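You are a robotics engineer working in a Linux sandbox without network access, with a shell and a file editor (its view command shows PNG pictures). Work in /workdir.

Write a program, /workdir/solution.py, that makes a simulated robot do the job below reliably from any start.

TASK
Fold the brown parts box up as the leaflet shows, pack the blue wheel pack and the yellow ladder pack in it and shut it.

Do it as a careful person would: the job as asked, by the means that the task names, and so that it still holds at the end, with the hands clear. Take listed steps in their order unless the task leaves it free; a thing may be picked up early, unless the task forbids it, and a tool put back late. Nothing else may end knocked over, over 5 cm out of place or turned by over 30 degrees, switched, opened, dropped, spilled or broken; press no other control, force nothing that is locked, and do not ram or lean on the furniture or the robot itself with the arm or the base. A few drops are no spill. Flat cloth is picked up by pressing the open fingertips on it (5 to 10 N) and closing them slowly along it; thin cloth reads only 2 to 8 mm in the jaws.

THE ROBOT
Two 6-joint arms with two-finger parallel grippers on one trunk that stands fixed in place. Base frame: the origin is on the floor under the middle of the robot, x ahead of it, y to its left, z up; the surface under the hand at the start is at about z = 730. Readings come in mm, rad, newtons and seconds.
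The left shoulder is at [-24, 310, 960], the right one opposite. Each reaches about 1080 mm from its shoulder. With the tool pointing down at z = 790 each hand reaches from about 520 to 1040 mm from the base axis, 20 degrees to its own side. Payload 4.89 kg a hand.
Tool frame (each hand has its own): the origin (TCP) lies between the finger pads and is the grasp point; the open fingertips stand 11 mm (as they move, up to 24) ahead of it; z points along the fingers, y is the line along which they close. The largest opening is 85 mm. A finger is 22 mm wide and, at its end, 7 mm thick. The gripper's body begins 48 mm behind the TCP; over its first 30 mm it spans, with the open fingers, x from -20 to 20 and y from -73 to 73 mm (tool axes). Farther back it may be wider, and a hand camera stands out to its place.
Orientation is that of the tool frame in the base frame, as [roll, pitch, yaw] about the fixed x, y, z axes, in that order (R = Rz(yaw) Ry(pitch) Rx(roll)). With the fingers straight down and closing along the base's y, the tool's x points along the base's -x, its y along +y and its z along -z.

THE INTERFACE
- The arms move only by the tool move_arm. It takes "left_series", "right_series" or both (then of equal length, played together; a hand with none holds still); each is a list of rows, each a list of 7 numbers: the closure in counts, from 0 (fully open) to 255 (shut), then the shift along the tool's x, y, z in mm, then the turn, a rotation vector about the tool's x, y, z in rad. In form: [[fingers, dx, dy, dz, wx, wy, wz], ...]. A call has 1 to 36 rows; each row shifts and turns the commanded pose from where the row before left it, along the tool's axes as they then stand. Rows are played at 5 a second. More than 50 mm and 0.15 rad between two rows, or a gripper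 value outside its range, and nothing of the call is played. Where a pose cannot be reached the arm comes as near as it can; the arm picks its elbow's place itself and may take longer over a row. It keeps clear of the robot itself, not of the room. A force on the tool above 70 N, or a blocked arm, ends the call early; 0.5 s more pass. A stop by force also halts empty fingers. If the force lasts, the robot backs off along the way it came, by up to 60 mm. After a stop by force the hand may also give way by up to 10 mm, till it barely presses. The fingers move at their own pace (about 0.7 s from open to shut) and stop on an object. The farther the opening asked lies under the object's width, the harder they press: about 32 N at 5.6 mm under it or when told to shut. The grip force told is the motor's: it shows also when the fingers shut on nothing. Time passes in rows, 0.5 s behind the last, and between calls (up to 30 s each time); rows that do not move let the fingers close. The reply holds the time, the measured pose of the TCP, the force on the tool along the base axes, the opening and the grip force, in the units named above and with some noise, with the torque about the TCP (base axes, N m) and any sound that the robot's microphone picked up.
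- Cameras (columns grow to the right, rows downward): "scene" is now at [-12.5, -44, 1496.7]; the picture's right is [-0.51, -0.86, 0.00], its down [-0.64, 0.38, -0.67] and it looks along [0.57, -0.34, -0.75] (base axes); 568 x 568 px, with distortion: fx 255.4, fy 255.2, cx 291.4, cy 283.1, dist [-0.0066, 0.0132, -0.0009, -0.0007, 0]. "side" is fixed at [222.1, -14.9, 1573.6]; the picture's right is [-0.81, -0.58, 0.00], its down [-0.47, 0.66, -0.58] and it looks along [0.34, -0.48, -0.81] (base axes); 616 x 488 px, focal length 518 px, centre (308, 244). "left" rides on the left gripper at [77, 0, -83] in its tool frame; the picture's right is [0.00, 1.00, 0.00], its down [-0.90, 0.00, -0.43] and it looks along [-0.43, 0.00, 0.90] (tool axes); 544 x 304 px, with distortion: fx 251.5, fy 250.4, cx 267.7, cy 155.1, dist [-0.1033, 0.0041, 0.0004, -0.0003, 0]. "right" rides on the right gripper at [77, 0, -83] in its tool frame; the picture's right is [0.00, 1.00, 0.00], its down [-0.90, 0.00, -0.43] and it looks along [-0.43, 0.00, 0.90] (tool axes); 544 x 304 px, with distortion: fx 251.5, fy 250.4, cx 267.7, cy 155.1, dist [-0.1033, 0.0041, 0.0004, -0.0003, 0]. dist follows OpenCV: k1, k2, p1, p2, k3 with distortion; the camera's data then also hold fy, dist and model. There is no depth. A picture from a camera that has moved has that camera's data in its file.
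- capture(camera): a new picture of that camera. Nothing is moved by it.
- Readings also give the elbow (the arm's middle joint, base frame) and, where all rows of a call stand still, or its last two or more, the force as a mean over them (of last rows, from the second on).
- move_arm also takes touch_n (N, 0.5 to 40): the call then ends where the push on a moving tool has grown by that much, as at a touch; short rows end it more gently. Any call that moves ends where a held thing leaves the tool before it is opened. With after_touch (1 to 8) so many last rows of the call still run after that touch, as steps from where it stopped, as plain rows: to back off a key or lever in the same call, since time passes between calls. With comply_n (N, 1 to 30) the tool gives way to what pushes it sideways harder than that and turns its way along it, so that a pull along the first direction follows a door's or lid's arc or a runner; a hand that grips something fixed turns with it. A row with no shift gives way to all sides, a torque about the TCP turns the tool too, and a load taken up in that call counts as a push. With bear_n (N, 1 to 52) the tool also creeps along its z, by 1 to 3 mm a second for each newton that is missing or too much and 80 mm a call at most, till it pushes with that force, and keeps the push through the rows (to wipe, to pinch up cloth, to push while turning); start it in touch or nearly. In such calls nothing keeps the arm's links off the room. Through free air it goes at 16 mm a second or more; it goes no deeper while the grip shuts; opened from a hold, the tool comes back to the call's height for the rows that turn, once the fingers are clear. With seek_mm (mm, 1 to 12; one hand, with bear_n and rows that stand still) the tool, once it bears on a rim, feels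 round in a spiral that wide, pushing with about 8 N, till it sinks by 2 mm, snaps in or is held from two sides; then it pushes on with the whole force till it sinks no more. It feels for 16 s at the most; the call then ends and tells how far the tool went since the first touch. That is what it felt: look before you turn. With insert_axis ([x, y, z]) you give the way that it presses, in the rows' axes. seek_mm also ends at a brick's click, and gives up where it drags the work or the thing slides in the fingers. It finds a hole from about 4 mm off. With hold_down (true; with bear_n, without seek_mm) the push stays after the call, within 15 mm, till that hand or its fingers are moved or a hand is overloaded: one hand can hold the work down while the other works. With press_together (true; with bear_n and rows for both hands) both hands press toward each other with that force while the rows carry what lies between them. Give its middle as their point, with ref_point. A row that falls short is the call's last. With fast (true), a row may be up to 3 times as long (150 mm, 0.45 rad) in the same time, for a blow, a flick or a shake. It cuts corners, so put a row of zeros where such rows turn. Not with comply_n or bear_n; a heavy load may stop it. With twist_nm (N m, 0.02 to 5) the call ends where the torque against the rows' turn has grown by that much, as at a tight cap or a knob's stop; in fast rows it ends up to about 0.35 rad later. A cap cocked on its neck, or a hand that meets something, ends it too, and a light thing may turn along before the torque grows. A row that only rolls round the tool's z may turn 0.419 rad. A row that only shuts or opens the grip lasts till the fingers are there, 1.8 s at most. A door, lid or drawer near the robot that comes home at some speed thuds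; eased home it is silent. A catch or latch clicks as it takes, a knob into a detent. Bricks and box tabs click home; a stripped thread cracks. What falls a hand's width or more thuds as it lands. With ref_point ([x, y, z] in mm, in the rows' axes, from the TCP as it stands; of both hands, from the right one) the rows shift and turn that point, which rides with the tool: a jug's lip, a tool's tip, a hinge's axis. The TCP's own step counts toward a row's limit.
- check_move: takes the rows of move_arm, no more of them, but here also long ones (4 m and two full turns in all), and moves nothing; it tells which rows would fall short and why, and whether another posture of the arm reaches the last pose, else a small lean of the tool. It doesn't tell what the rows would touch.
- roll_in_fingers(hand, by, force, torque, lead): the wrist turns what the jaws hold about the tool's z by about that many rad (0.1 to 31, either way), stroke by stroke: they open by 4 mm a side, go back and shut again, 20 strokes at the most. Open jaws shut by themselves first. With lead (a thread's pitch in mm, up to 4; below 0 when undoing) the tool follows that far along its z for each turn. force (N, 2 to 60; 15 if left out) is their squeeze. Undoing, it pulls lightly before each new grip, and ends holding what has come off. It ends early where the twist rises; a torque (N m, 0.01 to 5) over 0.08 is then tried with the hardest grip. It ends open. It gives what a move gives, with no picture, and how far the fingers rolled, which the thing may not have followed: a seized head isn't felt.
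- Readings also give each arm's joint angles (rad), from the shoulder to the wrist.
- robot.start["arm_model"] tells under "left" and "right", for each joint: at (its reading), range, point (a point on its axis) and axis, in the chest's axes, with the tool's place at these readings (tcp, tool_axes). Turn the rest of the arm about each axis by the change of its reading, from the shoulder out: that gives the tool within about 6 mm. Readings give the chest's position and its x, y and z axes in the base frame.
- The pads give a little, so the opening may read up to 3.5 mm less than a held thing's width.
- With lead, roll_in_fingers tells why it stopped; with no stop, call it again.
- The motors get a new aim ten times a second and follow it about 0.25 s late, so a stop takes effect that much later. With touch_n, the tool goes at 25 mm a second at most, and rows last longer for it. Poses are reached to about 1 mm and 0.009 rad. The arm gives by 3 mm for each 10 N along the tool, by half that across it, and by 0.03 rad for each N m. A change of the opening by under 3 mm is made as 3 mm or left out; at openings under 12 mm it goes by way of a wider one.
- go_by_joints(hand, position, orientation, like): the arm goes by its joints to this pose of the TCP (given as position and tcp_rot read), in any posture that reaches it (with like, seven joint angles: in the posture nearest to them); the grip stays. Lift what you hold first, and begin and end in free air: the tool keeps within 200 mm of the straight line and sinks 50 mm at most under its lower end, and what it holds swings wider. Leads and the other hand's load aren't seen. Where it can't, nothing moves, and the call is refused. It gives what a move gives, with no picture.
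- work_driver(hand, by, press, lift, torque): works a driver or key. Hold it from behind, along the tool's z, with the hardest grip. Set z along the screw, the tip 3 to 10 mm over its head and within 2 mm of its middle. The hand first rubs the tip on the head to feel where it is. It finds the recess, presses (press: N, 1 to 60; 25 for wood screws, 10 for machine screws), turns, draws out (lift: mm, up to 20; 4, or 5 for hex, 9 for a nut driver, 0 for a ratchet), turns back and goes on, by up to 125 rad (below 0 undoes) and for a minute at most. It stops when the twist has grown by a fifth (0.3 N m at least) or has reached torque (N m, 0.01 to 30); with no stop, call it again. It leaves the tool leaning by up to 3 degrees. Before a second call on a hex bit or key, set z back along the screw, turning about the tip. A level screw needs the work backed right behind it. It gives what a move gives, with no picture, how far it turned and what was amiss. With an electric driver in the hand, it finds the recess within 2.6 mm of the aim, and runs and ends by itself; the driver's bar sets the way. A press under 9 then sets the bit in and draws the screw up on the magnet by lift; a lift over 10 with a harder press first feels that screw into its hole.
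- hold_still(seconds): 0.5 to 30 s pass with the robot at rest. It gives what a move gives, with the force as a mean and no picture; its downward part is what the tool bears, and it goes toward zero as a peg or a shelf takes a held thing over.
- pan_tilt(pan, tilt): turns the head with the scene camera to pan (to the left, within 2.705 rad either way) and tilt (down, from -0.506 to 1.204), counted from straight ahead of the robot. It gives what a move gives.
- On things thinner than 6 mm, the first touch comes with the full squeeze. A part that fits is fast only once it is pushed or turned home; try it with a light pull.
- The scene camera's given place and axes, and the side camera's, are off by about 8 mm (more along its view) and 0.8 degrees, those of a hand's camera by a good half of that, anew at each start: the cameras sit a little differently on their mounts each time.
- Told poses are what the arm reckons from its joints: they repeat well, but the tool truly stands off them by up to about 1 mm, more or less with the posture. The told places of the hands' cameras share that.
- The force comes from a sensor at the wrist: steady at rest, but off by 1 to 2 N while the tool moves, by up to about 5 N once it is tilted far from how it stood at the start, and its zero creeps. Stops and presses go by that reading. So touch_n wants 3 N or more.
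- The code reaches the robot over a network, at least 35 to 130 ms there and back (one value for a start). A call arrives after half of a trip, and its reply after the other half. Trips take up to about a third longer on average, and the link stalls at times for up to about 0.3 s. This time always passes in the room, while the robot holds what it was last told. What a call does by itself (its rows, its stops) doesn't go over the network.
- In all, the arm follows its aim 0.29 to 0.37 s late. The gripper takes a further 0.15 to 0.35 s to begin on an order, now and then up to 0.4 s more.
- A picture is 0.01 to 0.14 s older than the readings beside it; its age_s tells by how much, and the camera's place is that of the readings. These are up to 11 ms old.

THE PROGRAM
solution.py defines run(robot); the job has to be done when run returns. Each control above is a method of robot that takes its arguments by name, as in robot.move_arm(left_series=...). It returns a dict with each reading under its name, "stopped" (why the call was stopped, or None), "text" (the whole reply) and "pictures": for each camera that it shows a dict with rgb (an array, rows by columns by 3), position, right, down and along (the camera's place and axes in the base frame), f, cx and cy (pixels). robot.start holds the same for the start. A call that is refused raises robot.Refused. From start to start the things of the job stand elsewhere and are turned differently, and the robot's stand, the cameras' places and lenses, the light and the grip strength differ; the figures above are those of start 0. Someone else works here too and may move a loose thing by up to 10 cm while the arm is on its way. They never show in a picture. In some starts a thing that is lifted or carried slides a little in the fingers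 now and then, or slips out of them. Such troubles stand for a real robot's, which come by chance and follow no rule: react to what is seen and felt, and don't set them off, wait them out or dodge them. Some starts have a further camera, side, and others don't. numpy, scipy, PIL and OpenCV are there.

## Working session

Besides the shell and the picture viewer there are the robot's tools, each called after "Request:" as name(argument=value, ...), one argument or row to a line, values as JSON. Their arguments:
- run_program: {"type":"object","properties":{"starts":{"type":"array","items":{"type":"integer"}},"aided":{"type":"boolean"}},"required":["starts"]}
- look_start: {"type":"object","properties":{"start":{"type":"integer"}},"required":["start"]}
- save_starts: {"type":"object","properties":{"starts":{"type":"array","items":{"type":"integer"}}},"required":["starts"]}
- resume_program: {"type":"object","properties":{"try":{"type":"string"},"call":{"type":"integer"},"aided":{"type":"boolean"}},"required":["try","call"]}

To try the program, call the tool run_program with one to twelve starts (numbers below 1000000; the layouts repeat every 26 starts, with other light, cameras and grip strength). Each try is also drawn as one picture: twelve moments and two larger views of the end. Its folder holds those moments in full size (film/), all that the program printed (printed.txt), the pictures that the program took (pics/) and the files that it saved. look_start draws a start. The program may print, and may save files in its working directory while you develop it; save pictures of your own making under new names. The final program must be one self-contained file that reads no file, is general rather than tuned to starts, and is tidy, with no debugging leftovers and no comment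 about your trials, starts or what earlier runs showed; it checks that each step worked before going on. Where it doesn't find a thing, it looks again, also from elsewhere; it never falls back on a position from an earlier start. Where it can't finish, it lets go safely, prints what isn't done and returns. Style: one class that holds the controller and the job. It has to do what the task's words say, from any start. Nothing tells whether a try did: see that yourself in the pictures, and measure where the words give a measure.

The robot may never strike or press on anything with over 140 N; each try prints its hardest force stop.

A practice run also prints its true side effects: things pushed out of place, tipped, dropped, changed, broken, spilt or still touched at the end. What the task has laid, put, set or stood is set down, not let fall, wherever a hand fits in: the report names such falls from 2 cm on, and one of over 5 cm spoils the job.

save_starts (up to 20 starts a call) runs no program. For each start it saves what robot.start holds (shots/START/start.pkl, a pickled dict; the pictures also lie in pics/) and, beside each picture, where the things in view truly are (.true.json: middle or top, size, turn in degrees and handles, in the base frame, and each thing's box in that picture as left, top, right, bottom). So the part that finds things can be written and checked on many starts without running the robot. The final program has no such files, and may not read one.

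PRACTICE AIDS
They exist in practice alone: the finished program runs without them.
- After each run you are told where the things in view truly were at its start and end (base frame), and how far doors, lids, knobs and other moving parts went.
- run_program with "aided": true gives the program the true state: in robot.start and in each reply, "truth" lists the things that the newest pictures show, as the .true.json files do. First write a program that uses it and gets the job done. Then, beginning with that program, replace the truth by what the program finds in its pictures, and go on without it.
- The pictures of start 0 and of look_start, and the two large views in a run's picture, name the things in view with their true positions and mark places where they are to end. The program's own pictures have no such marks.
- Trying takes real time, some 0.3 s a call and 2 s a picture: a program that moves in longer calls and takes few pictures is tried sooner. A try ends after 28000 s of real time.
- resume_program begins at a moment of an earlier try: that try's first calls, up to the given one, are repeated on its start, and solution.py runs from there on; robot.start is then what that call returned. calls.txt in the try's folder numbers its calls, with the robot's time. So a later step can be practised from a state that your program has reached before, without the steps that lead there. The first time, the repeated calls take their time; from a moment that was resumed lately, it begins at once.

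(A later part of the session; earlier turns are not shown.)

```bash
cd /workdir && sed -n 420,860p job.py
```

```text
                track[hand] += [between(a, b, (k + 1) / n) for k in range(n)]
        track = {hand: poses[1:] + poses[-1:] * rest for hand, poses in track.items()}
        while rows := min(36, *map(len, track.values())):
            series = {hand + "_series": [row(a, b) for a, b in zip([self.aim[hand]] + poses, poses[:rows])]
                      for hand, poses in track.items()}
            self.state = self.robot.move_arm(**series, **options)
            self.clicks += str(self.state.get("heard", "")).count("click")
            stopped = self.state["stopped"] or ""
            short = any("out of reach" in key for key in self.state)
            at = re.search(r"row (\d+)", stopped)
            done = int(np.clip(int(at.group(1)), 1, rows)) if at else rows
            for hand, poses in track.items():
                goal = poses[done - 1]
                self.aim[hand] = (*self.measured(hand), goal[2]) if stopped or short or "bear_n" in options else goal
                if short and np.linalg.norm(self.aim[hand][0] - goal[0]) > 12:
                    raise RuntimeError(f"the {hand} hand can't reach")
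            if stopped and "held thing" not in stopped:
                if "touch_n" in options:
                    return False
                raise RuntimeError(stopped)
            if stopped and done < rows:
                return self.play({hand: poses[done:] for hand, poses in track.items()}, step, turn, **options)
            track = {hand: poses[done:] for hand, poses in track.items()}
        return True

    def shifted(self, hand, shift):
        position, axes, opening = self.aim[hand]
        return position + shift, axes, opening

    def grip(self, hand, opening):
        self.play({hand: raised(self.aim[hand], 0, opening)}, rest=4)
        return self.state[hand + "_width"]

    def touch(self, hand, shift, newtons=3.0, step=1.5):
        """Moves by up to `shift`; True if something was met on the way."""
        start, along = self.aim[hand], unit(shift)
        if self.play({hand: self.shifted(hand, shift)}, step=step, touch_n=newtons):
            return False
        self.aim[hand] = start[0] + along * (along @ (self.measured(hand)[0] - start[0])), start[1], start[2]
        return True

    def press(self, hand, newtons):
        """Feels for what lies just below, presses on it, and keeps that up while the other hand works."""
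        if not self.touch(hand, -20 * Z, 4, 2.5):
            raise RuntimeError("there is nothing to press on")
        self.pressing.add(hand)
        self.play({hand: self.aim[hand]}, rest=8, bear_n=newtons, hold_down=True,
                  insert_axis=[float(v) for v in self.aim[hand][1].T @ -Z])

    def ease_off(self, hand):
        """Ends a press. The arm's aim lies under the hand until it is free."""
        if hand in self.pressing:
            self.pressing.discard(hand)
            self.play({hand: self.shifted(hand, 20 * Z)}, step=4, rest=2)
            self.aim[hand] = (*self.measured(hand), self.aim[hand][2])

    def travel(self, hand, goal, over=None):
        """Goes up, across at `over` above the table, and gently down. The wrist rolls the way that its range allows."""
        self.ease_off(hand)
        if np.linalg.norm(self.measured(hand)[0] - self.aim[hand][0]) > 1.5:
            self.aim[hand] = (*self.measured(hand), self.aim[hand][2])
        start = self.aim[hand]
        top = np.vstack(box_shape(self.box))[:, 2].max() + 45 if over is None else self.box["z"] + over
        a, b = (vec(*pose[0][:2], max(pose[0][2], top + 24)) for pose in (start, goal))
        home = heading(bearing(ARM_BASE[hand] - b))
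        b = first_in_reach(hand, [(b + back * home, *goal[1:]) for back in range(0, 41, 5)])[0]
        roll, goal_roll = wrist_roll(hand, start), wrist_roll(hand, goal)
        path = [(a, start[1], start[2])]
        n = int(1 + max(abs(goal_roll - roll) / 24, np.linalg.norm(goal[1][:, 2] - start[1][:, 2]) / 0.4))
        for t in np.arange(1, n + 1) / n:
            position, along = a + t * (b - a), unit(start[1][:, 2] + t * (goal[1][:, 2] - start[1][:, 2]))
            camera = rot(along, roll + t * (goal_roll - roll)) @ -wrist(hand, position, along)[0]
            path.append((position, np.c_[camera, np.cross(along, camera), along], goal[2]))
        descent = min(45.0, b[2] - goal[0][2]) if b[2] - goal[0][2] > 8 else 0.0
        self.play({hand: path + [raised(goal, descent)]}, step=45, turn=0.145)
        if descent and not self.play({hand: goal}, step=5, touch_n=14):
            raise RuntimeError(f"something is in the {hand} hand's way")

    def set_down(self, hand, depth):
        """Lowers what the hand holds till it rests, and lets it go."""
        self.touch(hand, -depth * Z, 4, 2)
        self.grip(hand, self.state[hand + "_width"] + 8)
        self.play({hand: self.shifted(hand, 45 * Z)}, step=8)

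    def let_go(self, hands=HANDS):
        """Sets down what the hands hold and draws them back, as far as they can go."""
        for hand in hands:
            with contextlib.suppress(RuntimeError, self.robot.Refused):
                self.ease_off(hand)
                width, asked = self.state[hand + "_width"], self.aim[hand][2]
                if 20 < asked < width - 3:
                    self.set_down(hand, 150)
                elif asked == 0 and width > 1.5:
                    self.grip(hand, 25)
                self.play({hand: self.shifted(hand, -25 * self.aim[hand][1][:, 2])}, step=8)

    @contextlib.contextmanager
    def attempt(self, hands=HANDS):
        """Ends a move that goes wrong with the hands free, so that the caller can look and try again."""
        try:
            yield
        except RuntimeError as trouble:
            print("Interrupted:", trouble)
            self.let_go(hands)

    def stand_aside(self, hand):
        camera = bearing(ARM_BASE[hand] - vec(480, -480 * SIDE[hand], 0))
        self.travel(hand, tip_pose(vec(480, -480 * SIDE[hand], 1000), tool_axes(camera), self.aim[hand][2]))

    # ------------------------------------------------------------ poses at the box

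    def world(self, point):
        return place_of(self.box) + rot(Z, self.box["yaw"]) @ np.asarray(point, float)

    def local(self, point):
        return rot(Z, -self.box["yaw"]) @ (point - place_of(self.box))

    def pose(self, point, camera, lean=0.0, toward=0.0, opening=0.0, at=(0.0, 0.0)):
        return box_pose(self.box, point, camera, lean, toward, opening, at)

    def turned(self, pose, point, axis, angle):
        turn, centre = rot(rot(Z, self.box["yaw"]) @ axis, angle), self.world(point)
        return centre + turn @ (pose[0] - centre), turn @ pose[1], pose[2]

    def hold(self, hand, point, toward, newtons):
        """Pins the box down with one hand, leant out of the other's way."""
        self.travel(hand, self.pose(vec(*point) + 11 * Z, toward, 30, toward))
        self.press(hand, newtons)

    def stand_by(self, hand):
        """Goes to the hand's own side of the box, from where its camera sees all of it."""
        self.travel(hand, view_pose(self.world((0, 40, 0)), self.box["yaw"] + 90 - 90 * SIDE[hand], 25, 400))

    # ------------------------------------------------------------ seeing

    def view(self, camera):
        self.state = {**self.state, **self.robot.capture(camera=camera)}
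        return remounted(read_picture(self.state["pictures"][camera]), self.mounts[camera])

    def peer(self, hand, point, distance):
        """A picture of a point from the arm's own side, leaning as much as the reach needs."""
        camera = bearing(ARM_BASE[hand] - point)
        poses = [view_pose(point, camera, lean, distance, 85.0) for lean in range(0, 41, 10)]
        self.travel(hand, first_in_reach(hand, poses))
        return self.view(hand)

    def nearer_hand(self, *points):
        return min(HANDS, key=lambda hand: max(abs(np.hypot(*(p - ARM_BASE[hand])[:2]) - 600) for p in points))

    def measure(self, views, *guesses):
        """Fits the box to the views, from each guess at some panels' angles. False if they don't bear it out."""
        box = max((fit(box_shape, {**self.box, **guess}, views, {**BOX_STEPS, **dict.fromkeys(guess, 4)}, list(guess))
                   for guess in guesses or [{}]), key=lambda found: found["votes"])
        if box["seen"] < 120 * len(views) or box["clash"] > 0.08:
            return False
        self.box = box
        return True

    def look(self, expected=None, hands=HANDS):
        """Measures the box anew, and the angles of the panels named, which may be other than expected."""
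        guesses = [expected, {name: self.box[name] for name in expected}] if expected else []
        self.box.update(expected or {})
        for attempt in range(3):
            before = place_of(self.box)
            for hand in hands:
                self.stand_by(hand)
            if self.measure([self.view(hand) for hand in hands], *guesses):
                if np.linalg.norm(place_of(self.box) - before) < 25 or attempt == 2:
                    return
            elif (box := fit(box_shape, self.box, [self.view("scene")], BOX_STEPS))["seen"] > 60:
                self.box = box
        raise RuntimeError("the box isn't to be seen as it should be")

    def find_blank(self, views):
        votes = sum(from_above(v, "card", TABLE_Z + CARD) - from_above(v, "table", TABLE_Z) for v in views)
        score, box = best_match(votes.clip(-1, 1), box_shape, self.box, range(0, 360, 6))
        if score > 0.75:
            self.box = box
        return score > 0.75

    def sight_pack(self, colour, views):
        pack = {"colour": colour, "z": self.box["z"] + 17, "pitch": 0.0}
        top = pack["z"] + PACKS[colour][2] / 2
        votes = sum(from_above(v, colour, top) - 0.3 * from_above(v, "table", top) for v in views)
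        score, pack = best_match(votes.clip(0, 1) * grown(self.table, 9), pack_shape, pack, range(0, 180, 10))
        return pack if score > 0.2 else None

    def survey(self):
        """Finds the blank and the packs, and maps the table and what stands on it."""
        pictures = self.state["pictures"]
        views = [read_picture(pictures[camera]) for camera in self.mounts if camera in pictures]
        pan, tilt = self.state["head pan, tilt"]
        for turn in (0.0, 0.5, -0.5, None):
            if self.find_blank(views):
                break
            if turn is None:
                raise RuntimeError("the blank isn't to be seen")
            for hand in HANDS:
                self.stand_aside(hand)
            self.robot.pan_tilt(pan=pan + turn, tilt=tilt)
            views = [self.view(camera) for camera in self.mounts]
        hand = self.nearer_hand(place_of(self.box))
        self.stand_aside(OTHER[hand])
        self.see_blank(hand)
        views += [self.view(camera) for camera in self.mounts]
        for view in views:
            box = fit(box_shape, self.box, [view], BOX_STEPS)
            if box["seen"] > 100 and np.linalg.norm(place_of(self.box) - place_of(box)) < 50:
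                view["position"] = view["position"] + place_of(self.box) - place_of(box)
        green = largest(shrunk(sum(from_above(view, "table", TABLE_Z) for view in views) > 0.6, 3))
        blank = footprint(box_shape(self.box), GRID[0, 0], green.shape)
        self.table = filled(green)
        things = shrunk(self.table & ~grown(green, 3) & ~grown(blank, 5), 5)
        self.from_edge = clearance(self.table) - clearance(~self.table)
        self.from_things = clearance(~grown(things, 5))
        self.packs = {colour: self.sight_pack(colour, views) for colour in PACKS}
        self.work_place = self.choose_work_place()

    def see_blank(self, hand):
        for _ in range(3):
            view = self.peer(hand, self.world((0, 45, 0)), 430)
            box = fit(box_shape, self.box, [view], BOX_STEPS)
            if box["seen"] > 250 and box["clash"] < 0.04:
                self.box = box
                return
            self.find_blank([view, self.view("scene")])
        raise RuntimeError("the blank isn't to be seen")

    def calibrate(self):
        """Feels the table's height, and finds how the hands' cameras sit from views all round the flat blank."""
        shots, heights = [], []
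        for hand in HANDS:
            self.stand_aside(OTHER[hand])
            self.travel(hand, self.pose((0, 0, 12), 270))
            if not self.touch(hand, -18 * Z):
                raise RuntimeError("the blank isn't under the fingers")
            heights.append(self.aim[hand][0][2] - tip_depth(0) - CARD)
            own = 90 - 90 * SIDE[hand]
            for camera, lean, distance, y in ((180 - own, 0, 330, 45), (270, 5, 400, 45),
                                              (own, 0, 230, 0), (own, 25, 400, 40)):
                self.travel(hand, view_pose(self.world((0, y, 0)), self.box["yaw"] + camera, lean, distance))
                view = self.view(hand)
                solids = box_shape(fit(box_shape, self.box, [view], {**BOX_STEPS, "z": 2}))
                points = evidence(view, self.box, solids)[1]
                shots.append((hand, view, points[abs(outside(points, outlines(view, solids))) < 3]))
        self.box["z"] = np.mean(heights)
        spread = np.r_[20, 20, 5, [4, 4, 4, 0.5, 0.5, 0.5] * 2]

        def unpack(change):
            change = change * spread
            box = {**self.box, **{key: self.box[key] + c for key, c in zip(BOX_STEPS, change)}}
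            return box, dict(zip(HANDS, change[3:].reshape(2, 6)))

        def misfit(change):
            box, mounts = unpack(change)
            solids = box_shape(box)
            return np.concatenate([outside(points, outlines(remounted(view, mounts[hand]), solids))
                                   for hand, view, points in shots] + [3 * change])

        result = least_squares(misfit, np.zeros(len(spread)), loss="soft_l1", f_scale=0.7, max_nfev=40)
        if (abs(result.fun) < 1.5).mean() < 0.8:
            raise RuntimeError("the views of the blank don't agree")
        self.box, mounts = unpack(result.x)
        for hand in HANDS:
            self.mounts[hand] += mounts[hand]

    # ------------------------------------------------------------ laying the blank out

    def choose_work_place(self):
        """Where both hands reach all round the blank, with table under it, room behind it and no arm before it."""
        outline = prism(mirrored((82, -80), (135, -10), (125, 200), (60, 265)), 0)
        extremes = (("left", (-30, 261, 70), 180), ("left", (-25, 35, 90), 120, 30, 120),
                    ("right", (120, 175, 70), 270), ("right", (25, 35, 90), 60, 30, 60),
                    ("left", (-70, -115, 70), 270, 38, 270), ("right", (0, -100, 38), 270, 45, 270))

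        def strain(x, y, turn):
            box = placed(x, y, turn)
            spots = cells(place_of(box) + outline @ rot(Z, box["yaw"]).T)
            wrist_before = place_of(box) + 320 * heading(box["yaw"] - 90)
            margins = [self.from_edge[spots].min(), self.from_things[spots].min() - 40,
                       160 - abs(wrist_before[1]),
                       *(spare_reach(hand, box_pose(box, *pose)) for hand, *pose in extremes)]
            return np.exp(-vec(*margins) / 20).sum() + (turn / 50) ** 2

        def placed(x, y, turn):
            yaw = np.mean([bearing(vec(x, y, 0) - ARM_BASE[hand]) for hand in HANDS]) - 90 + turn
            return {"x": x, "y": y, "z": TABLE_Z, "yaw": yaw}

        def best(*ranges):
            return min(itertools.product(*ranges), key=lambda choice: strain(*choice))

        x, y, _ = best(range(480, 721, 30), range(-200, 281, 30), (-10, 0, 10))
        return placed(*best(range(x - 30, x + 31, 10), range(y - 30, y + 31, 10), range(-15, 16, 5)))

    def turning_place(self, middle, goal):
        """A spot near the goal where the blank, with this middle, can spin without brushing anything."""
        spots = goal + 15 * vec(*[(x - 12, y - 12, 0) for x, y in np.ndindex(25, 25)])
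        at = cells(spots)
        cramped = np.maximum(250 - self.from_things[at], 0) + np.maximum(150 - self.from_edge[at], 0)
        cost = 10 * cramped + np.linalg.norm(spots - goal, axis=1) + 0.3 * np.linalg.norm(spots - middle, axis=1)
        return spots[cost.argmin()]

    def drag(self, hand, shift, turn):
        """Slides the blank under the open fingertips. It turns only while it slides, so they also circle."""
        laps = np.ceil(abs(turn) / 50) if abs(turn) > 4 else 0
        start, n = self.world((0, 40, CARD)) - 0.12 * shift, int(max(16 * laps, np.linalg.norm(shift) / 15)) + 1

        def at(t, up):
            camera = bearing(ARM_BASE[hand] - start - shift / 2) + turn * (t - 0.5)
            return tip_pose(start + t * shift + 25 * (heading(360 * laps * t) - X) + up * Z, tool_axes(camera), 85.0)

        self.travel(hand, at(0, 10))
        if not self.touch(hand, -16 * Z):
            raise RuntimeError("the blank isn't under the fingers")
        down = self.aim[hand][0][2] - at(0, 0)[0][2] - 5
        self.play({hand: at(0, down)}, step=2)
        self.play({hand: [at(t, down) for t in np.arange(1, n + 1) / n]}, rest=2)
        self.play({hand: self.shifted(hand, 14 * Z)}, step=4)

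    def lay_out(self):
        """Brings the blank to the work place. It follows the fingers only in part, so each stroke is measured."""
        goal = place_of(self.work_place) + 40 * heading(self.work_place["yaw"] + 90)
        hand = self.nearer_hand(self.world((0, 40, 0)), goal)
        spin_at = self.turning_place(self.world((0, 40, 0)), goal)
        self.stand_aside(OTHER[hand])
        for _ in range(14):
            middle, turn = self.world((0, 40, 0)), wrap(self.work_place["yaw"] - self.box["yaw"])
            shift = (goal if abs(turn) < 25 else spin_at) - middle
            if np.linalg.norm(shift) < 10 and abs(turn) < 4:
                return
            if abs(turn) >= 25 and np.linalg.norm(shift) > 45:
                turn = 0.0
            shift, turn = shift * min(1, 180 / (np.linalg.norm(shift) + 1e-6)), np.clip(turn, -130, 130)
            with self.attempt([hand]):
                self.drag(hand, shift / 0.8, turn / 0.45)
            middle, self.box["yaw"] = middle + shift, self.box["yaw"] + turn
            self.box["x"], self.box["y"], _ = middle - 40 * heading(self.box["yaw"] + 90)
            self.see_blank(hand)
        if np.linalg.norm(shift) > 30 or abs(turn) > 12:
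            raise RuntimeError("the blank doesn't slide")

    # ------------------------------------------------------------ folding

    def until(self, done, action, expected, hands=HANDS, tries=3):
        """Does a step, and again while the pictures show that it hasn't worked."""
        for _ in range(tries):
            with self.attempt(hands):
                action()
            self.look(expected, hands)
            if done():
                return
        raise RuntimeError("it doesn't stay as it is folded")

    def lift_edge(self, hand, panel, crease, out, length):
        """Feels for a flat panel's edge and pushes on it, along an arc, till the panel stands at 60 degrees.

        Gives the function that puts the finger at a distance from the crease and a height.
        """
        along, crease = heading(out), vec(*crease, 0)
        camera = 270 if out != 90 else 90 - 90 * SIDE[hand]
        face = (0, -7 * np.sign(heading(camera - 90) @ along))

        def finger(distance, height, lean=0.0):
            point = crease + distance * along + (height + 7 * np.sin(np.radians(lean))) * Z
            return self.pose(point, camera, lean, out, at=face)

        self.travel(hand, finger(length + 8, 7), over=70)
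        self.touch(hand, -11 * Z)
        met = self.touch(hand, rot(Z, self.box["yaw"]) @ along * -20, 9, 1)
        position, axes, _ = self.aim[hand]
        felt = self.local(position + axes @ vec(*face, tip_depth(0))) - crease
        if self.box[panel] < 8:
            if not met or abs(felt @ along - length) > 6:
                raise RuntimeError(f"the {panel}'s edge isn't where it was seen")
            crease = crease + (felt @ along - length + 1) * along
        crease = crease + np.clip(felt[2], -2, 2) * Z

        def arc(angle, radius, lean=0.0):
            c, s, _ = heading(angle)
            return finger(radius * c + CARD / 2 * s, radius * s, lean)

        self.play({hand: [arc(angle, length - 7.5) for angle in range(0, 61, 5)]}, step=4)
        return finger, arc

    def fold_side(self, hand):
        """Card springs half way back, so the side is folded almost flat onto the floor."""
        k, side = SIDE[hand], f"{hand} side"

        def fold():
            self.hold(OTHER[hand], (-20 * k, 0, CARD), 90 + 90 * k, 40)
            _, arc = self.lift_edge(hand, side, (81.5 * k, 0), 90 - 90 * k, 43.5)
            self.play({hand: [arc(angle, 33) for angle in range(70, 141, 10)]}, step=6)
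            self.play({hand: [self.pose((x * k, 0, z), 270) for x, z in ((57, 17), (55, 9), (55, 3))]}, step=2, rest=3)
            self.play({hand: [arc(angle, 33) for angle in range(140, 59, -20)]}, step=10)
            self.stand_by(hand)

        self.until(lambda: self.box[side] > 78, fold, {side: 90, f"{hand} front ear": -40, f"{hand} back ear": -40})

    def fold_ear(self, hand, end):
        """Walks the shut fingers round the side's end, so that they sweep the ear in."""
        k, ear = SIDE[hand], f"{hand} {end} ear"
        e, sweep, rest = (1, 134, 87) if end == "back" else (-1, 122, 77)

        def peg(angle):
            return self.pose(vec(81.5 * k, 58.3 * e, 5) + 36 * heading(90 * e + k * e * angle), 270)

        def fold():
            if end == "front":
                self.hold(OTHER[hand], (-25 * k, 35, CARD), 90 + 30 * k, 35)
            else:
                self.hold(OTHER[hand], (-30 * k, -53, 53), 270 - 30 * k, 25)
            self.travel(hand, peg(-92))
            self.play({hand: [peg(angle) for angle in np.linspace(-84, sweep, 27)]}, step=6, rest=2)
            self.play({hand: [peg(angle) for angle in np.linspace(sweep - 12, 45, 7)]}, step=8)
            self.stand_by(hand)

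        self.until(lambda: self.box[ear] > rest - 17, fold, {ear: rest, f"{hand} side": self.box[f"{hand} side"]})

    def crease_front(self):
        """Tips the box forward by a side wall: the table bends the front wall up enough to get a finger under it."""
        hand, k = "left", -1

        def pinch(tip, opening):
            pose = raised(self.pose((81.5 * k, -35, 11), 270), 0, opening)
            return self.turned(self.turned(pose, (81.5 * k, -35, 25), X, -28), (0, -61.5, CARD / 2), X, tip)

        def fold():
            self.travel(hand, pinch(0, 30))
            if self.grip(hand, 0) < 1:
                raise RuntimeError("the side wall isn't between the fingers")
            self.play({hand: [pinch(tip, 0) for tip in np.linspace(0, 66, 13)]}, rest=2)
            self.play({hand: [pinch(tip, 0) for tip in np.linspace(66, 0, 11)]}, rest=2)
            self.grip(hand, 30)
            self.play({hand: self.shifted(hand, 50 * Z)})

        self.until(lambda: self.box["front wall"] > 13, fold, {"front wall": 20})

    def on_inner_wall(self, hand, angles, lean, radius, deeper=0.0):
        """The finger on the inner wall's outer face, for these angles of front wall, wall top and inner wall."""
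        front, top, inner = 180 - np.cumsum(angles)
        point = (vec(0, -61.5, CARD / 2) + 43.1 * rising(front) + 6.8 * rising(top) + radius * rising(inner)
```

```bash
cd /workdir && sed -n 860,1290p job.py
```

```text
        point = (vec(0, -61.5, CARD / 2) + 43.1 * rising(front) + 6.8 * rising(top) + radius * rising(inner)
                 + (CARD / 2 - deeper) * rising(inner + 90))
        point = point + 7 * np.sign(inner - lean) * (rising(inner) - rising(lean))
        return self.pose(point, 90 - 90 * SIDE[hand], lean, 270)

    def fold_front(self):
        """Raises the front wall, rolls it over the ears and presses the inner wall in against the other hand."""
        hand, backer = "right", "left"
        chain = {"front wall": 90, "wall top": 80, "inner wall": 100}
        roll_over = ((85, 5, 5, 30), (92, 15, 12, 30), (92, 35, 12, 25),
                     (92, 55, 12, 15), (92, 70, 12, 10), (90, 85, 12, 0))
        tuck_in = ((91, 88, 45, -25), (91, 89, 60, -28), (91, 86, 72, -30), (91, 84, 85, -30), (91, 84, 95, -30))

        def finger(front, top, inner, lean, radius=27, deeper=0):
            angles = np.maximum((front, top, inner), [self.box[name] for name in chain])
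            return self.on_inner_wall(hand, angles, lean, radius, deeper)

        def backstop(y):
            return self.pose((0, y, 40), 270, 45, 270, at=(-9, 0))

        def fold():
            self.hold(backer, (-35, 35, CARD), 140, 35)
            self.travel(hand, self.pose((0, -175, 8), 0, 35, 270))
            under = self.pose((0, -140, 14), 0, 35, 270)
            self.play({hand: [under] + [finger(angle, 3, 3, 35) for angle in range(40, 71, 10)]}, step=6)
            self.play({hand: [finger(*q) for q in roll_over]}, step=4, turn=0.06)
            self.ease_off(backer)
            self.travel(backer, self.pose((-150, -20, 100), 270, 22, 200), over=60)
            self.play({hand: finger(90, 85, 12, -20)}, step=3, turn=0.06)
            self.travel(backer, self.pose((-70, -115, 70), 270, 38, 270), over=60)
            self.travel(backer, backstop(-90), over=40)
            self.play({backer: backstop(-62)}, step=4)
            self.play({hand: [finger(90, 70, 20, -25, 3), raised(finger(91, 90, 25, -25, 4), -6)]}, step=2, rest=3)
            self.play({hand: [finger(91, 88, 30, -25, 8), finger(91, 88, 30, -25, 36)]}, step=3)
            self.play({hand: [finger(*q, 36) for q in tuck_in]}, step=3, turn=0.06, rest=2)
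            for deeper in (3, 6, 9, 12):
                self.play({hand: finger(91, 84, 95, -30, 36, deeper), backer: backstop(-61 + deeper)}, step=2, rest=3)
            self.play({hand: finger(90, 90, 90, -30, deeper=-15), backer: backstop(-85)}, step=3)
            self.travel(backer, self.pose((-70, -115, 70), 270, 38, 270), over=40)
            self.play({hand: [self.pose((0, -12, 40), 0, -20, 270), self.pose((0, 0, 70), 0)]})

        self.until(lambda: self.box["front wall"] > 78, fold, chain)
        self.box.update({**chain, **{f"{side} {panel}": 90 for side in HANDS for panel in ("side", "front ear")}})

    def seat_tabs(self):
        """Presses on the wall top till the inner wall's two tabs have clicked into the floor."""
        for x, newtons in ((-10, 25), (-40, 35), (20, 35), (-10, 45)):
            if self.clicks < 2:
                with self.attempt():
                    self.hold("left", (x, -53, 53), 240, newtons)
        if self.clicks < 2:
            print("The tabs weren't heard to click, but the front wall stands.")

    def by_side_wall(self, hand, tip, opening):
        """The fingers round a side wall of the box, as it is tipped back onto its back wall."""
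        pose = raised(self.pose((81.5 * SIDE[hand], 15, 12), 270, 40, 270), 0, opening)
        return self.turned(raised(pose, -min(1.5, tip / 10)), (0, 61.5, CARD / 2), X, -tip)

    def fold_back(self):
        """Pins the lid and tips the box back over it, which folds the back wall up. The lid stays pinned."""
        hand = "left"

        def fold():
            if "right" not in self.pressing:
                self.hold("right", (20, 150, CARD), 0, 35)
            tip = self.box["floor"]
            self.travel(hand, self.by_side_wall(hand, tip, 30))
            if self.grip(hand, 0) < 1:
                raise RuntimeError("the side wall isn't between the fingers")
            self.play({hand: [self.by_side_wall(hand, a, 0) for a in np.linspace(tip, 97, 17)]}, rest=2)
            self.play({hand: [self.by_side_wall(hand, a, 0) for a in np.linspace(97, 40, 9)]}, rest=2)
            self.box["floor"] = 32
            self.grip(hand, 30)
            self.play({hand: self.shifted(hand, 90 * Z)})

        self.until(lambda: self.box["floor"] > 27, fold, {"floor": 32}, [hand])

    def fold_wing(self, hand):
        k, wing = SIDE[hand], f"{hand} wing"

        def fold():
            finger, arc = self.lift_edge(hand, wing, (77.5 * k, 175), 90 - 90 * k, 34.5)
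            self.play({hand: [arc(angle, 25, (angle - 60) / 8) for angle in range(70, 141, 10)]}, step=6)
            self.play({hand: [finger(-17, 10, 10), finger(-17, 0, 10)]}, step=2, rest=3)
            self.play({hand: [arc(angle, 25, 10) for angle in range(140, 59, -20)]}, step=10)

        self.until(lambda: self.box[wing] > 48, fold, {wing: 88}, [hand])
        self.box[wing] = 90

    def fold_flap(self):
        """The flap is folded only part of the way: its spring against the front wall is what keeps the lid shut."""
        hand = "left"

        def fold():
            _, arc = self.lift_edge(hand, "flap", (-30, 217.6), 90, 35.4)
            self.play({hand: [arc(angle, 26) for angle in np.linspace(70, 115, 6)]}, step=6, rest=2)
            self.play({hand: [arc(angle, 26) for angle in np.linspace(115, 40, 4)]}, step=10)

        self.until(lambda: self.box["flap"] > 35, fold, {"flap": 55}, [hand])

    def fold_lid_edges(self):
        self.fold_wing("left")
        self.fold_flap()
        self.hold("left", (-20, 150, CARD), 180, 40)
        self.stand_by("right")
        self.fold_wing("right")

    def stand_up(self):
        """Takes the tipped box by a side wall, lets the lid go and sets the box back on its floor."""
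        hand, tip = "right", self.box["floor"]
        self.travel(hand, self.by_side_wall(hand, tip + 4, 30))
        self.grip(hand, 0)
        self.stand_by(OTHER[hand])
        self.play({hand: [self.by_side_wall(hand, a, 0) for a in np.linspace(tip + 4, 1, 10)]}, rest=2)
        self.grip(hand, 30)
        self.play({hand: self.shifted(hand, 70 * Z)})
        self.box["floor"] = 0.0
        self.look({"back wall": tip, "lid": 0})

    # ------------------------------------------------------------ packing

    def see_pack(self, pack, view):
        """The pack as one close picture shows it, or None. `lying` tells that it lies flat on the box's floor."""
        pack = fit(pack_shape, pack, [view], PACK_STEPS)
        expected = len(border(drawn(outlines(view, pack_shape(pack)), view["lit"].shape), np.ones_like(view["lit"])))
        if pack["seen"] < max(80, 0.33 * expected) or pack["clash"] > 0.25:
            return None
        floor = self.box["z"] + CARD + PACKS[pack["colour"]][2] / 2
        if self.in_box(pack) and settled(pack)["pitch"] == 0 and abs(pack["z"] - floor) < 13:
            return fit(pack_shape, {**pack, "z": floor, "pitch": 0.0, "lying": True}, [view], BOX_STEPS)
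        return {**pack, "lying": False}

    def spots_to_search(self, colour):
        """Where to look for a pack: where it last was, where the head sees it, then all over the table."""
        if self.packs[colour]:
            yield place_of(self.packs[colour]), 250
        for hand in HANDS:
            self.stand_by(hand)
        if pack := self.sight_pack(colour, [self.view(camera) for camera in self.mounts]):
            yield place_of(pack), 300
        spots = [vec(*spot, TABLE_Z) for spot in GRID[::45, ::45][(self.from_edge > 80)[::45, ::45]]]
        for spot in sorted(spots, key=lambda p: np.linalg.norm(p - place_of(self.box))):
            if min(np.hypot(*(spot - ARM_BASE[hand])[:2]) for hand in HANDS) < 1000:
                yield spot, 480

    def take_turn(self, point):
        """The hand that is to work at a point; the other one makes room."""
        hand = "right" if self.local(point)[0] > -110 else "left"
        self.stand_aside(OTHER[hand])
        return hand

    def find_pack(self, colour):
        """The pack, and the picture that shows it."""
        for spot, distance in self.spots_to_search(colour):
            for _ in range(3):
                view = self.peer(self.take_turn(spot), spot, distance)
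                pack = self.sight_pack(colour, [view])
                if not pack:
                    break
                close = np.linalg.norm((place_of(pack) - spot)[:2]) < 50 and distance <= 300
                if close and (seen := self.see_pack(pack, view)):
                    self.packs[colour] = seen
                    return seen, view
                spot, distance = place_of(pack), 230 if distance == 300 else 300
        raise RuntimeError(f"the {colour} pack isn't to be seen")

    def grasp_pose(self, hand, pack, along=0.0):
        """Across the pack's width, leant along it no more than the reach needs; None if that is out of reach."""
        width, axes = PACKS[pack["colour"]][1], pack_axes(settled(pack))
        spot = place_of(pack) + along * axes[:, 0]
        for lean in range(0, 36, 5):
            poses = [tip_pose(spot, axes @ tool_axes(camera, lean, camera), width) for camera in (0, 180)]
            pose = min(poses, key=lambda p: (p[1][:, 0] @ (spot - ARM_BASE[hand])))
            if all(reachable(hand, raised(pose, up)) for up in (0, 130)):
                return pose
        return None

    def pull_nearer(self, hand, pack):
        """Hooks the leant fingers behind the near end of a pack that lies too far off, and draws it in."""
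        length, width, _ = PACKS[pack["colour"]]
        home = bearing(ARM_BASE[hand] - place_of(pack))
        end, way = (v * np.sign(v @ heading(home)) for v in (heading(pack["yaw"]), heading(pack["yaw"] + 90)))
        spot = place_of(pack) + (length / 2 - 18) * end - (width / 2 + 19) * way + 20 * Z
        hooks = [tip_pose(spot, tool_axes(home, lean, home), at=(11, 0)) for lean in range(20, 49, 4)]
        hook = first_in_reach(hand, hooks)
        self.travel(hand, (hook[0] + 30 * heading(home) + 10 * Z, *hook[1:]), over=60)
        self.play({hand: hook}, step=8)
        if self.touch(hand, -25 * Z, 4, 3):
            self.play({hand: self.shifted(hand, 3 * Z)})
        self.touch(hand, 55 * way, 15, 4)
        self.play({hand: [self.shifted(hand, -6 * way), self.shifted(hand, 30 * Z)]}, step=6)
        self.packs[pack["colour"]] = {**pack, **dict(zip("xyz", place_of(pack) + 30 * way))}

    def pack_in_the_way(self, hand, pack, view):
        """The other pack, if it leaves no room to grip this one or to hook it."""
        colour, = set(PACKS) - {pack["colour"]}
        other = not self.packed and not self.in_box(pack) and self.sight_pack(colour, [view])
        if not other:
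            return None
        other = fit(pack_shape, {**other, "z": pack["z"]}, [view], BOX_STEPS)
        needed = 4 if self.grasp_pose(hand, pack) else 25
        return other if other["seen"] > 80 and finger_room(pack, other) < needed else None

    def part_packs(self, hand, pack, other):
        """Grips one of two packs where it stands free of the other, and moves it off. Else draws both nearer."""
        grips = [(a, b, along) for a, b in ((pack, other), (other, pack)) for along in range(-64, 65, 2)
                 if abs(along) <= PACKS[a["colour"]][0] / 2 + 4
                 and finger_room(a, b, along) > 1 and self.grasp_pose(hand, a, along)]
        if not grips:
            self.pull_nearer(hand, max(pack, other, key=lambda p: np.linalg.norm(place_of(p) - ARM_BASE[hand])))
            return
        a, b, along = max(grips, key=lambda grip: min(finger_room(*grip), 7) - abs(grip[2]) / 20)
        across = heading(pack["yaw"] + 90)
        if self.pick_up(hand, a, 12, along):
            self.play({hand: self.shifted(hand, 26 * across * np.sign(across @ (place_of(a) - place_of(b))))}, step=5)
            self.set_down(hand, 24)

    def pick_up(self, hand, pack, slack, along=0.0):
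        """Checks from just above that the pack still lies there, feels how deep the fingers can go, and takes it."""
        (_, width, height), pose = PACKS[pack["colour"]], self.grasp_pose(hand, pack, along)
        opening = width + slack
        for up in (60, 120):
            self.travel(hand, raised(pose, up, 85.0))
            if seen := self.see_pack(pack, self.view(hand)):
                break
        still_there = seen and np.linalg.norm((place_of(seen) - place_of(pack))[:2]) <= 12
        if not still_there or not (pose := self.grasp_pose(hand, seen, along)):
            return False
        self.play({hand: [raised(pose, 45, opening), raised(pose, 20, opening)]}, step=10, rest=2)
        if self.touch(hand, -(22 if settled(seen)["pitch"] else 46) * Z, 5, 3):
            corner = 11 * abs(pose[1][2, 0])
            felt = self.aim[hand][0][2] + tip_depth(opening) * pose[1][2, 2] - corner
            at_foot = felt < self.box["z"] + 13
            if not at_foot and felt > seen["z"] - corner + 4:
                return False
            if at_foot and not settled(seen)["pitch"]:
                seen["z"] = felt + height / 2
            up = max(2, 4.5 - corner) if at_foot else 0.5
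            self.play({hand: self.shifted(hand, (up + tip_depth(width) - tip_depth(opening)) * Z)})
        self.packs[pack["colour"]] = seen
        if abs(self.grip(hand, width - 7) - width) > 4.5:
            self.grip(hand, opening)
            return False
        self.play({hand: self.shifted(hand, 14 * Z)}, step=4)
        return True

    def put_in(self, hand, colour, y):
        """Carries the held pack low over the box's side, sees how it and the box now lie, and sets it down at y.

        False if it slipped out on the way.
        """
        _, width, height = PACKS[colour]
        own, pack = 90 - 90 * SIDE[hand], self.packs[colour]
        position, axes, opening = self.aim[hand]
        if pack_axes(pack)[:, 0] @ axes[:, 0] < 0:
            pack = {**pack, "yaw": pack["yaw"] + 180, "pitch": -pack["pitch"]}
        offset, held = axes.T @ (place_of(pack) + 14 * Z - position), axes.T @ pack_axes(settled(pack))

        def carrying(x, z):
            turned = rot(Z, self.box["yaw"] + own) @ held.T
            return self.world((x, y, z + height / 2)) - turned @ offset, turned, opening

        if not self.in_box(pack):
            beside = self.local(place_of(pack))[0] * SIDE[hand] > 180
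            self.travel(hand, carrying(220 * SIDE[hand], 40), over=40 if beside else None)
        for _ in range(3):
            self.travel(hand, carrying(0, 56), over=60)
            if self.state[hand + "_width"] < width - 5:
                return False
            before, view = self.world((0, y, 56 + height / 2)), self.view(hand)
            pack = {**pack, **dict(zip("xyz", before)), "yaw": self.box["yaw"] + own, "pitch": 0.0}
            pack, (position, axes, _) = self.see_pack(pack, view) or pack, self.aim[hand]
            offset, held = axes.T @ (place_of(pack) - position), axes.T @ pack_axes(settled(pack, 5))
            if not self.measure([view]):
                self.look(hands=[OTHER[hand]])
            if np.linalg.norm(self.world((0, y, 56 + height / 2)) - before) < 10:
                break
        self.play({hand: [carrying(0, 56), carrying(0, CARD + 10)]}, step=6, touch_n=8)
        kept = self.state[hand + "_width"] > width - 5
        self.set_down(hand, 24)
        self.packs[colour] = {**pack, "z": self.box["z"] + CARD + height / 2}
        return kept

    def in_box(self, pack):
        x, y, _ = self.local(place_of(pack))
        return abs(x) < 80 and abs(y) < 60

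    def push_forward(self, hand, pack, by):
        """Pushes a pack toward the front wall with both fingers' narrow sides, which also squares it."""
        _, width, height = PACKS[pack["colour"]]
        x, y, _ = self.local(place_of(pack))

        def behind(gap):
            return self.pose((x, y + width / 2 + gap + 4.4, CARD + height - 9.5), 270, 25, 270, 24, at=(11, 0))

        skew = abs(np.sin(np.radians(pack["yaw"] - self.box["yaw"])))
        self.travel(hand, raised(behind(4 + 20 * skew), 20))
        self.touch(hand, -20 * Z, 4, 3)
        self.play({hand: behind(-by)}, step=3, touch_n=8)
        self.play({hand: behind(4 - by)}, step=3)

    def stow(self, colour):
        """Lays one pack on the box's floor, behind any that is in already. One that has slipped is taken anew."""
        width, laid = PACKS[colour][1], False
        front = -39 + sum(PACKS[packed][1] + 1 for packed in self.packed)
        for tries, slack in enumerate((12, 8, 20) * 4):
            pack, view = self.find_pack(colour)
            hand = self.take_turn(place_of(pack))
            corners = np.array([self.local(corner) for corner in pack_shape(pack)[0]])
            lying = pack["lying"] and (laid or tries > 5) and abs(corners[:, 0]).max() < 70
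            skew = abs(wrap(2 * (pack["yaw"] - self.box["yaw"]))) / 2
            behind = self.local(place_of(pack))[1] - width / 2 - front
            if lying and skew < 15 and -5 < behind < 3.5:
                self.packed.append(colour)
                return
            with self.attempt():
                if lying and skew < 15 and behind > 0:
                    self.push_forward(hand, pack, behind)
                elif other := self.pack_in_the_way(hand, pack, view):
                    self.part_packs(hand, pack, other)
                    continue
                elif not self.grasp_pose(hand, pack):
                    self.pull_nearer(hand, pack)
                    continue
                elif self.pick_up(hand, pack, slack):
                    laid = self.put_in(hand, colour, max(-22, front + 10) + width / 2)
                else:
                    continue
            self.look()
        raise RuntimeError(f"the {colour} pack doesn't get into the box")

    def pack_both(self):
        def distance(colour):
            return np.linalg.norm(place_of(self.packs[colour]) - ARM_BASE["right"]) if self.packs[colour] else np.inf

        for colour in sorted(PACKS, key=distance):
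            self.stow(colour)

    # ------------------------------------------------------------ shutting

    def shut_lid(self):
        """One hand pushes the lid over, while the other keeps the box from sliding and then steers the flap in."""
        hand, guide = "left", "right"
        hinge = vec(0, 61.5, 44.9)
        swing_over = ((30, 0), (45, 0), (60, 0), (75, 0), (90, 0),
                      (90, 10), (90, 20), (90, 30), (90, 40, 80), (90, 50, 65))

        def pusher(wall, lid, radius=86, clear=0):
            angle, top = wall + lid, vec(0, 61.5, CARD / 2) + 43.4 * rising(wall)
            if angle <= 90:
                point = top + 114 * rising(angle) + vec(0, 10 + clear, -np.interp(angle, (30, 90), (18, 28)))
            else:
                point = top + radius * rising(angle) + CARD / 2 * rising(angle - 90) + vec(0, 6, -1)
            return self.pose(point, 180)

        def straddle(lid, opening=57, lean=None, radius=50):
            point = hinge + radius * rising(90 + lid) + CARD / 2 * rising(lid)
            lean = np.degrees(np.arccos((63 - point[1]) / opening)) if lean is None else lean
            return self.pose(point + opening / 2 * rising(-lean), 180, lean, 90, opening)

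        def backstop(y, z, lean=45):
            return self.pose((0, y, z), 270, lean, 270, at=(-11, 0))

        def on_flap(lid, flap, clear=0):
            crease = hinge + 112.7 * rising(90 + lid)
            point = crease + 23 * rising(90 + lid + flap) + (CARD / 2 + clear) * rising(lid + flap)
            return backstop(point[1], max(point[2], 55), 28)

        def shut():
            self.travel(guide, self.pose((0, -61, 56), 270, 45, 270, at=(11, 0)))
            self.press(guide, 25)
            self.travel(hand, pusher(30, 0, clear=25))
            self.play({hand: [pusher(*q) for q in swing_over]}, step=6)
            self.ease_off(guide)
            self.play({guide: [backstop(-69, 62), backstop(-69, 38), backstop(-63.5, 38)]}, step=5)
            self.play({hand: [pusher(90, 60, 55), pusher(90, 70, 50)]}, step=4, rest=1)
            self.play({hand: [straddle(70, opening, 10, 46) for opening in (0, 15, 25, 35, 45, 57)]}, step=3, rest=2)
            self.play({hand: [straddle(70, 57, 20, 46), straddle(70)]}, step=3, turn=0.06)
            self.play({guide: [backstop(-100, 38), backstop(-100, 85, 35), on_flap(70, 55, 12)]}, step=10)
            self.play({guide: [on_flap(70, flap) for flap in (55, 70, 85, 95, 105, 112)]}, step=3, rest=2)
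            self.play({hand: [straddle(78), straddle(84)], guide: [on_flap(76, 110), on_flap(82, 100)]},
                      step=1.5, rest=2)
            self.play({guide: self.shifted(guide, rot(Z, self.box["yaw"]) @ vec(0, -35, 8))}, step=5)
            self.play({hand: [straddle(90), straddle(95)]}, step=2, rest=3)
            self.play({hand: self.shifted(hand, rot(Z, self.box["yaw"]) @ vec(0, 3, 25))}, step=3)
            self.travel(guide, self.pose((90, -125, 100), 270, 30, 270), over=60)

        self.until(lambda: self.box["back wall"] + self.box["lid"] > 174, shut,
                   {"back wall": 88, "lid": 93, "flap": 86})

    # ------------------------------------------------------------ the whole job

    def steps(self):
        return [("find the blank", self.survey),
                ("lay the blank within reach", self.lay_out),
                ("measure the blank", self.calibrate),
                ("fold the left side up", lambda: self.fold_side("left")),
                ("fold the right side up", lambda: self.fold_side("right")),
                ("fold the right front ear in", lambda: self.fold_ear("right", "front")),
                ("fold the left front ear in", lambda: self.fold_ear("left", "front")),
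                ("crease the front wall", self.crease_front),
                ("roll the front wall over", self.fold_front),
                ("press the tabs home", self.seat_tabs),
                ("fold the right back ear in", lambda: self.fold_ear("right", "back")),
                ("fold the left back ear in", lambda: self.fold_ear("left", "back")),
                ("fold the back wall up", self.fold_back),
                ("fold the lid's wings and flap", self.fold_lid_edges),
                ("stand the box up", self.stand_up),
                ("pack both packs", self.pack_both),
                ("shut the lid", self.shut_lid)]

    def run(self):
        steps = self.steps()
        for i, (name, step) in enumerate(steps):
            try:
                step()
            except (RuntimeError, self.robot.Refused) as trouble:
                print(f"Stopped, as {trouble}. Not done:", ", ".join(name for name, _ in steps[i:]))
                self.let_go()
                return
        print("The box is folded, packed and shut.")


def run(robot):
    Job(robot).run()
```

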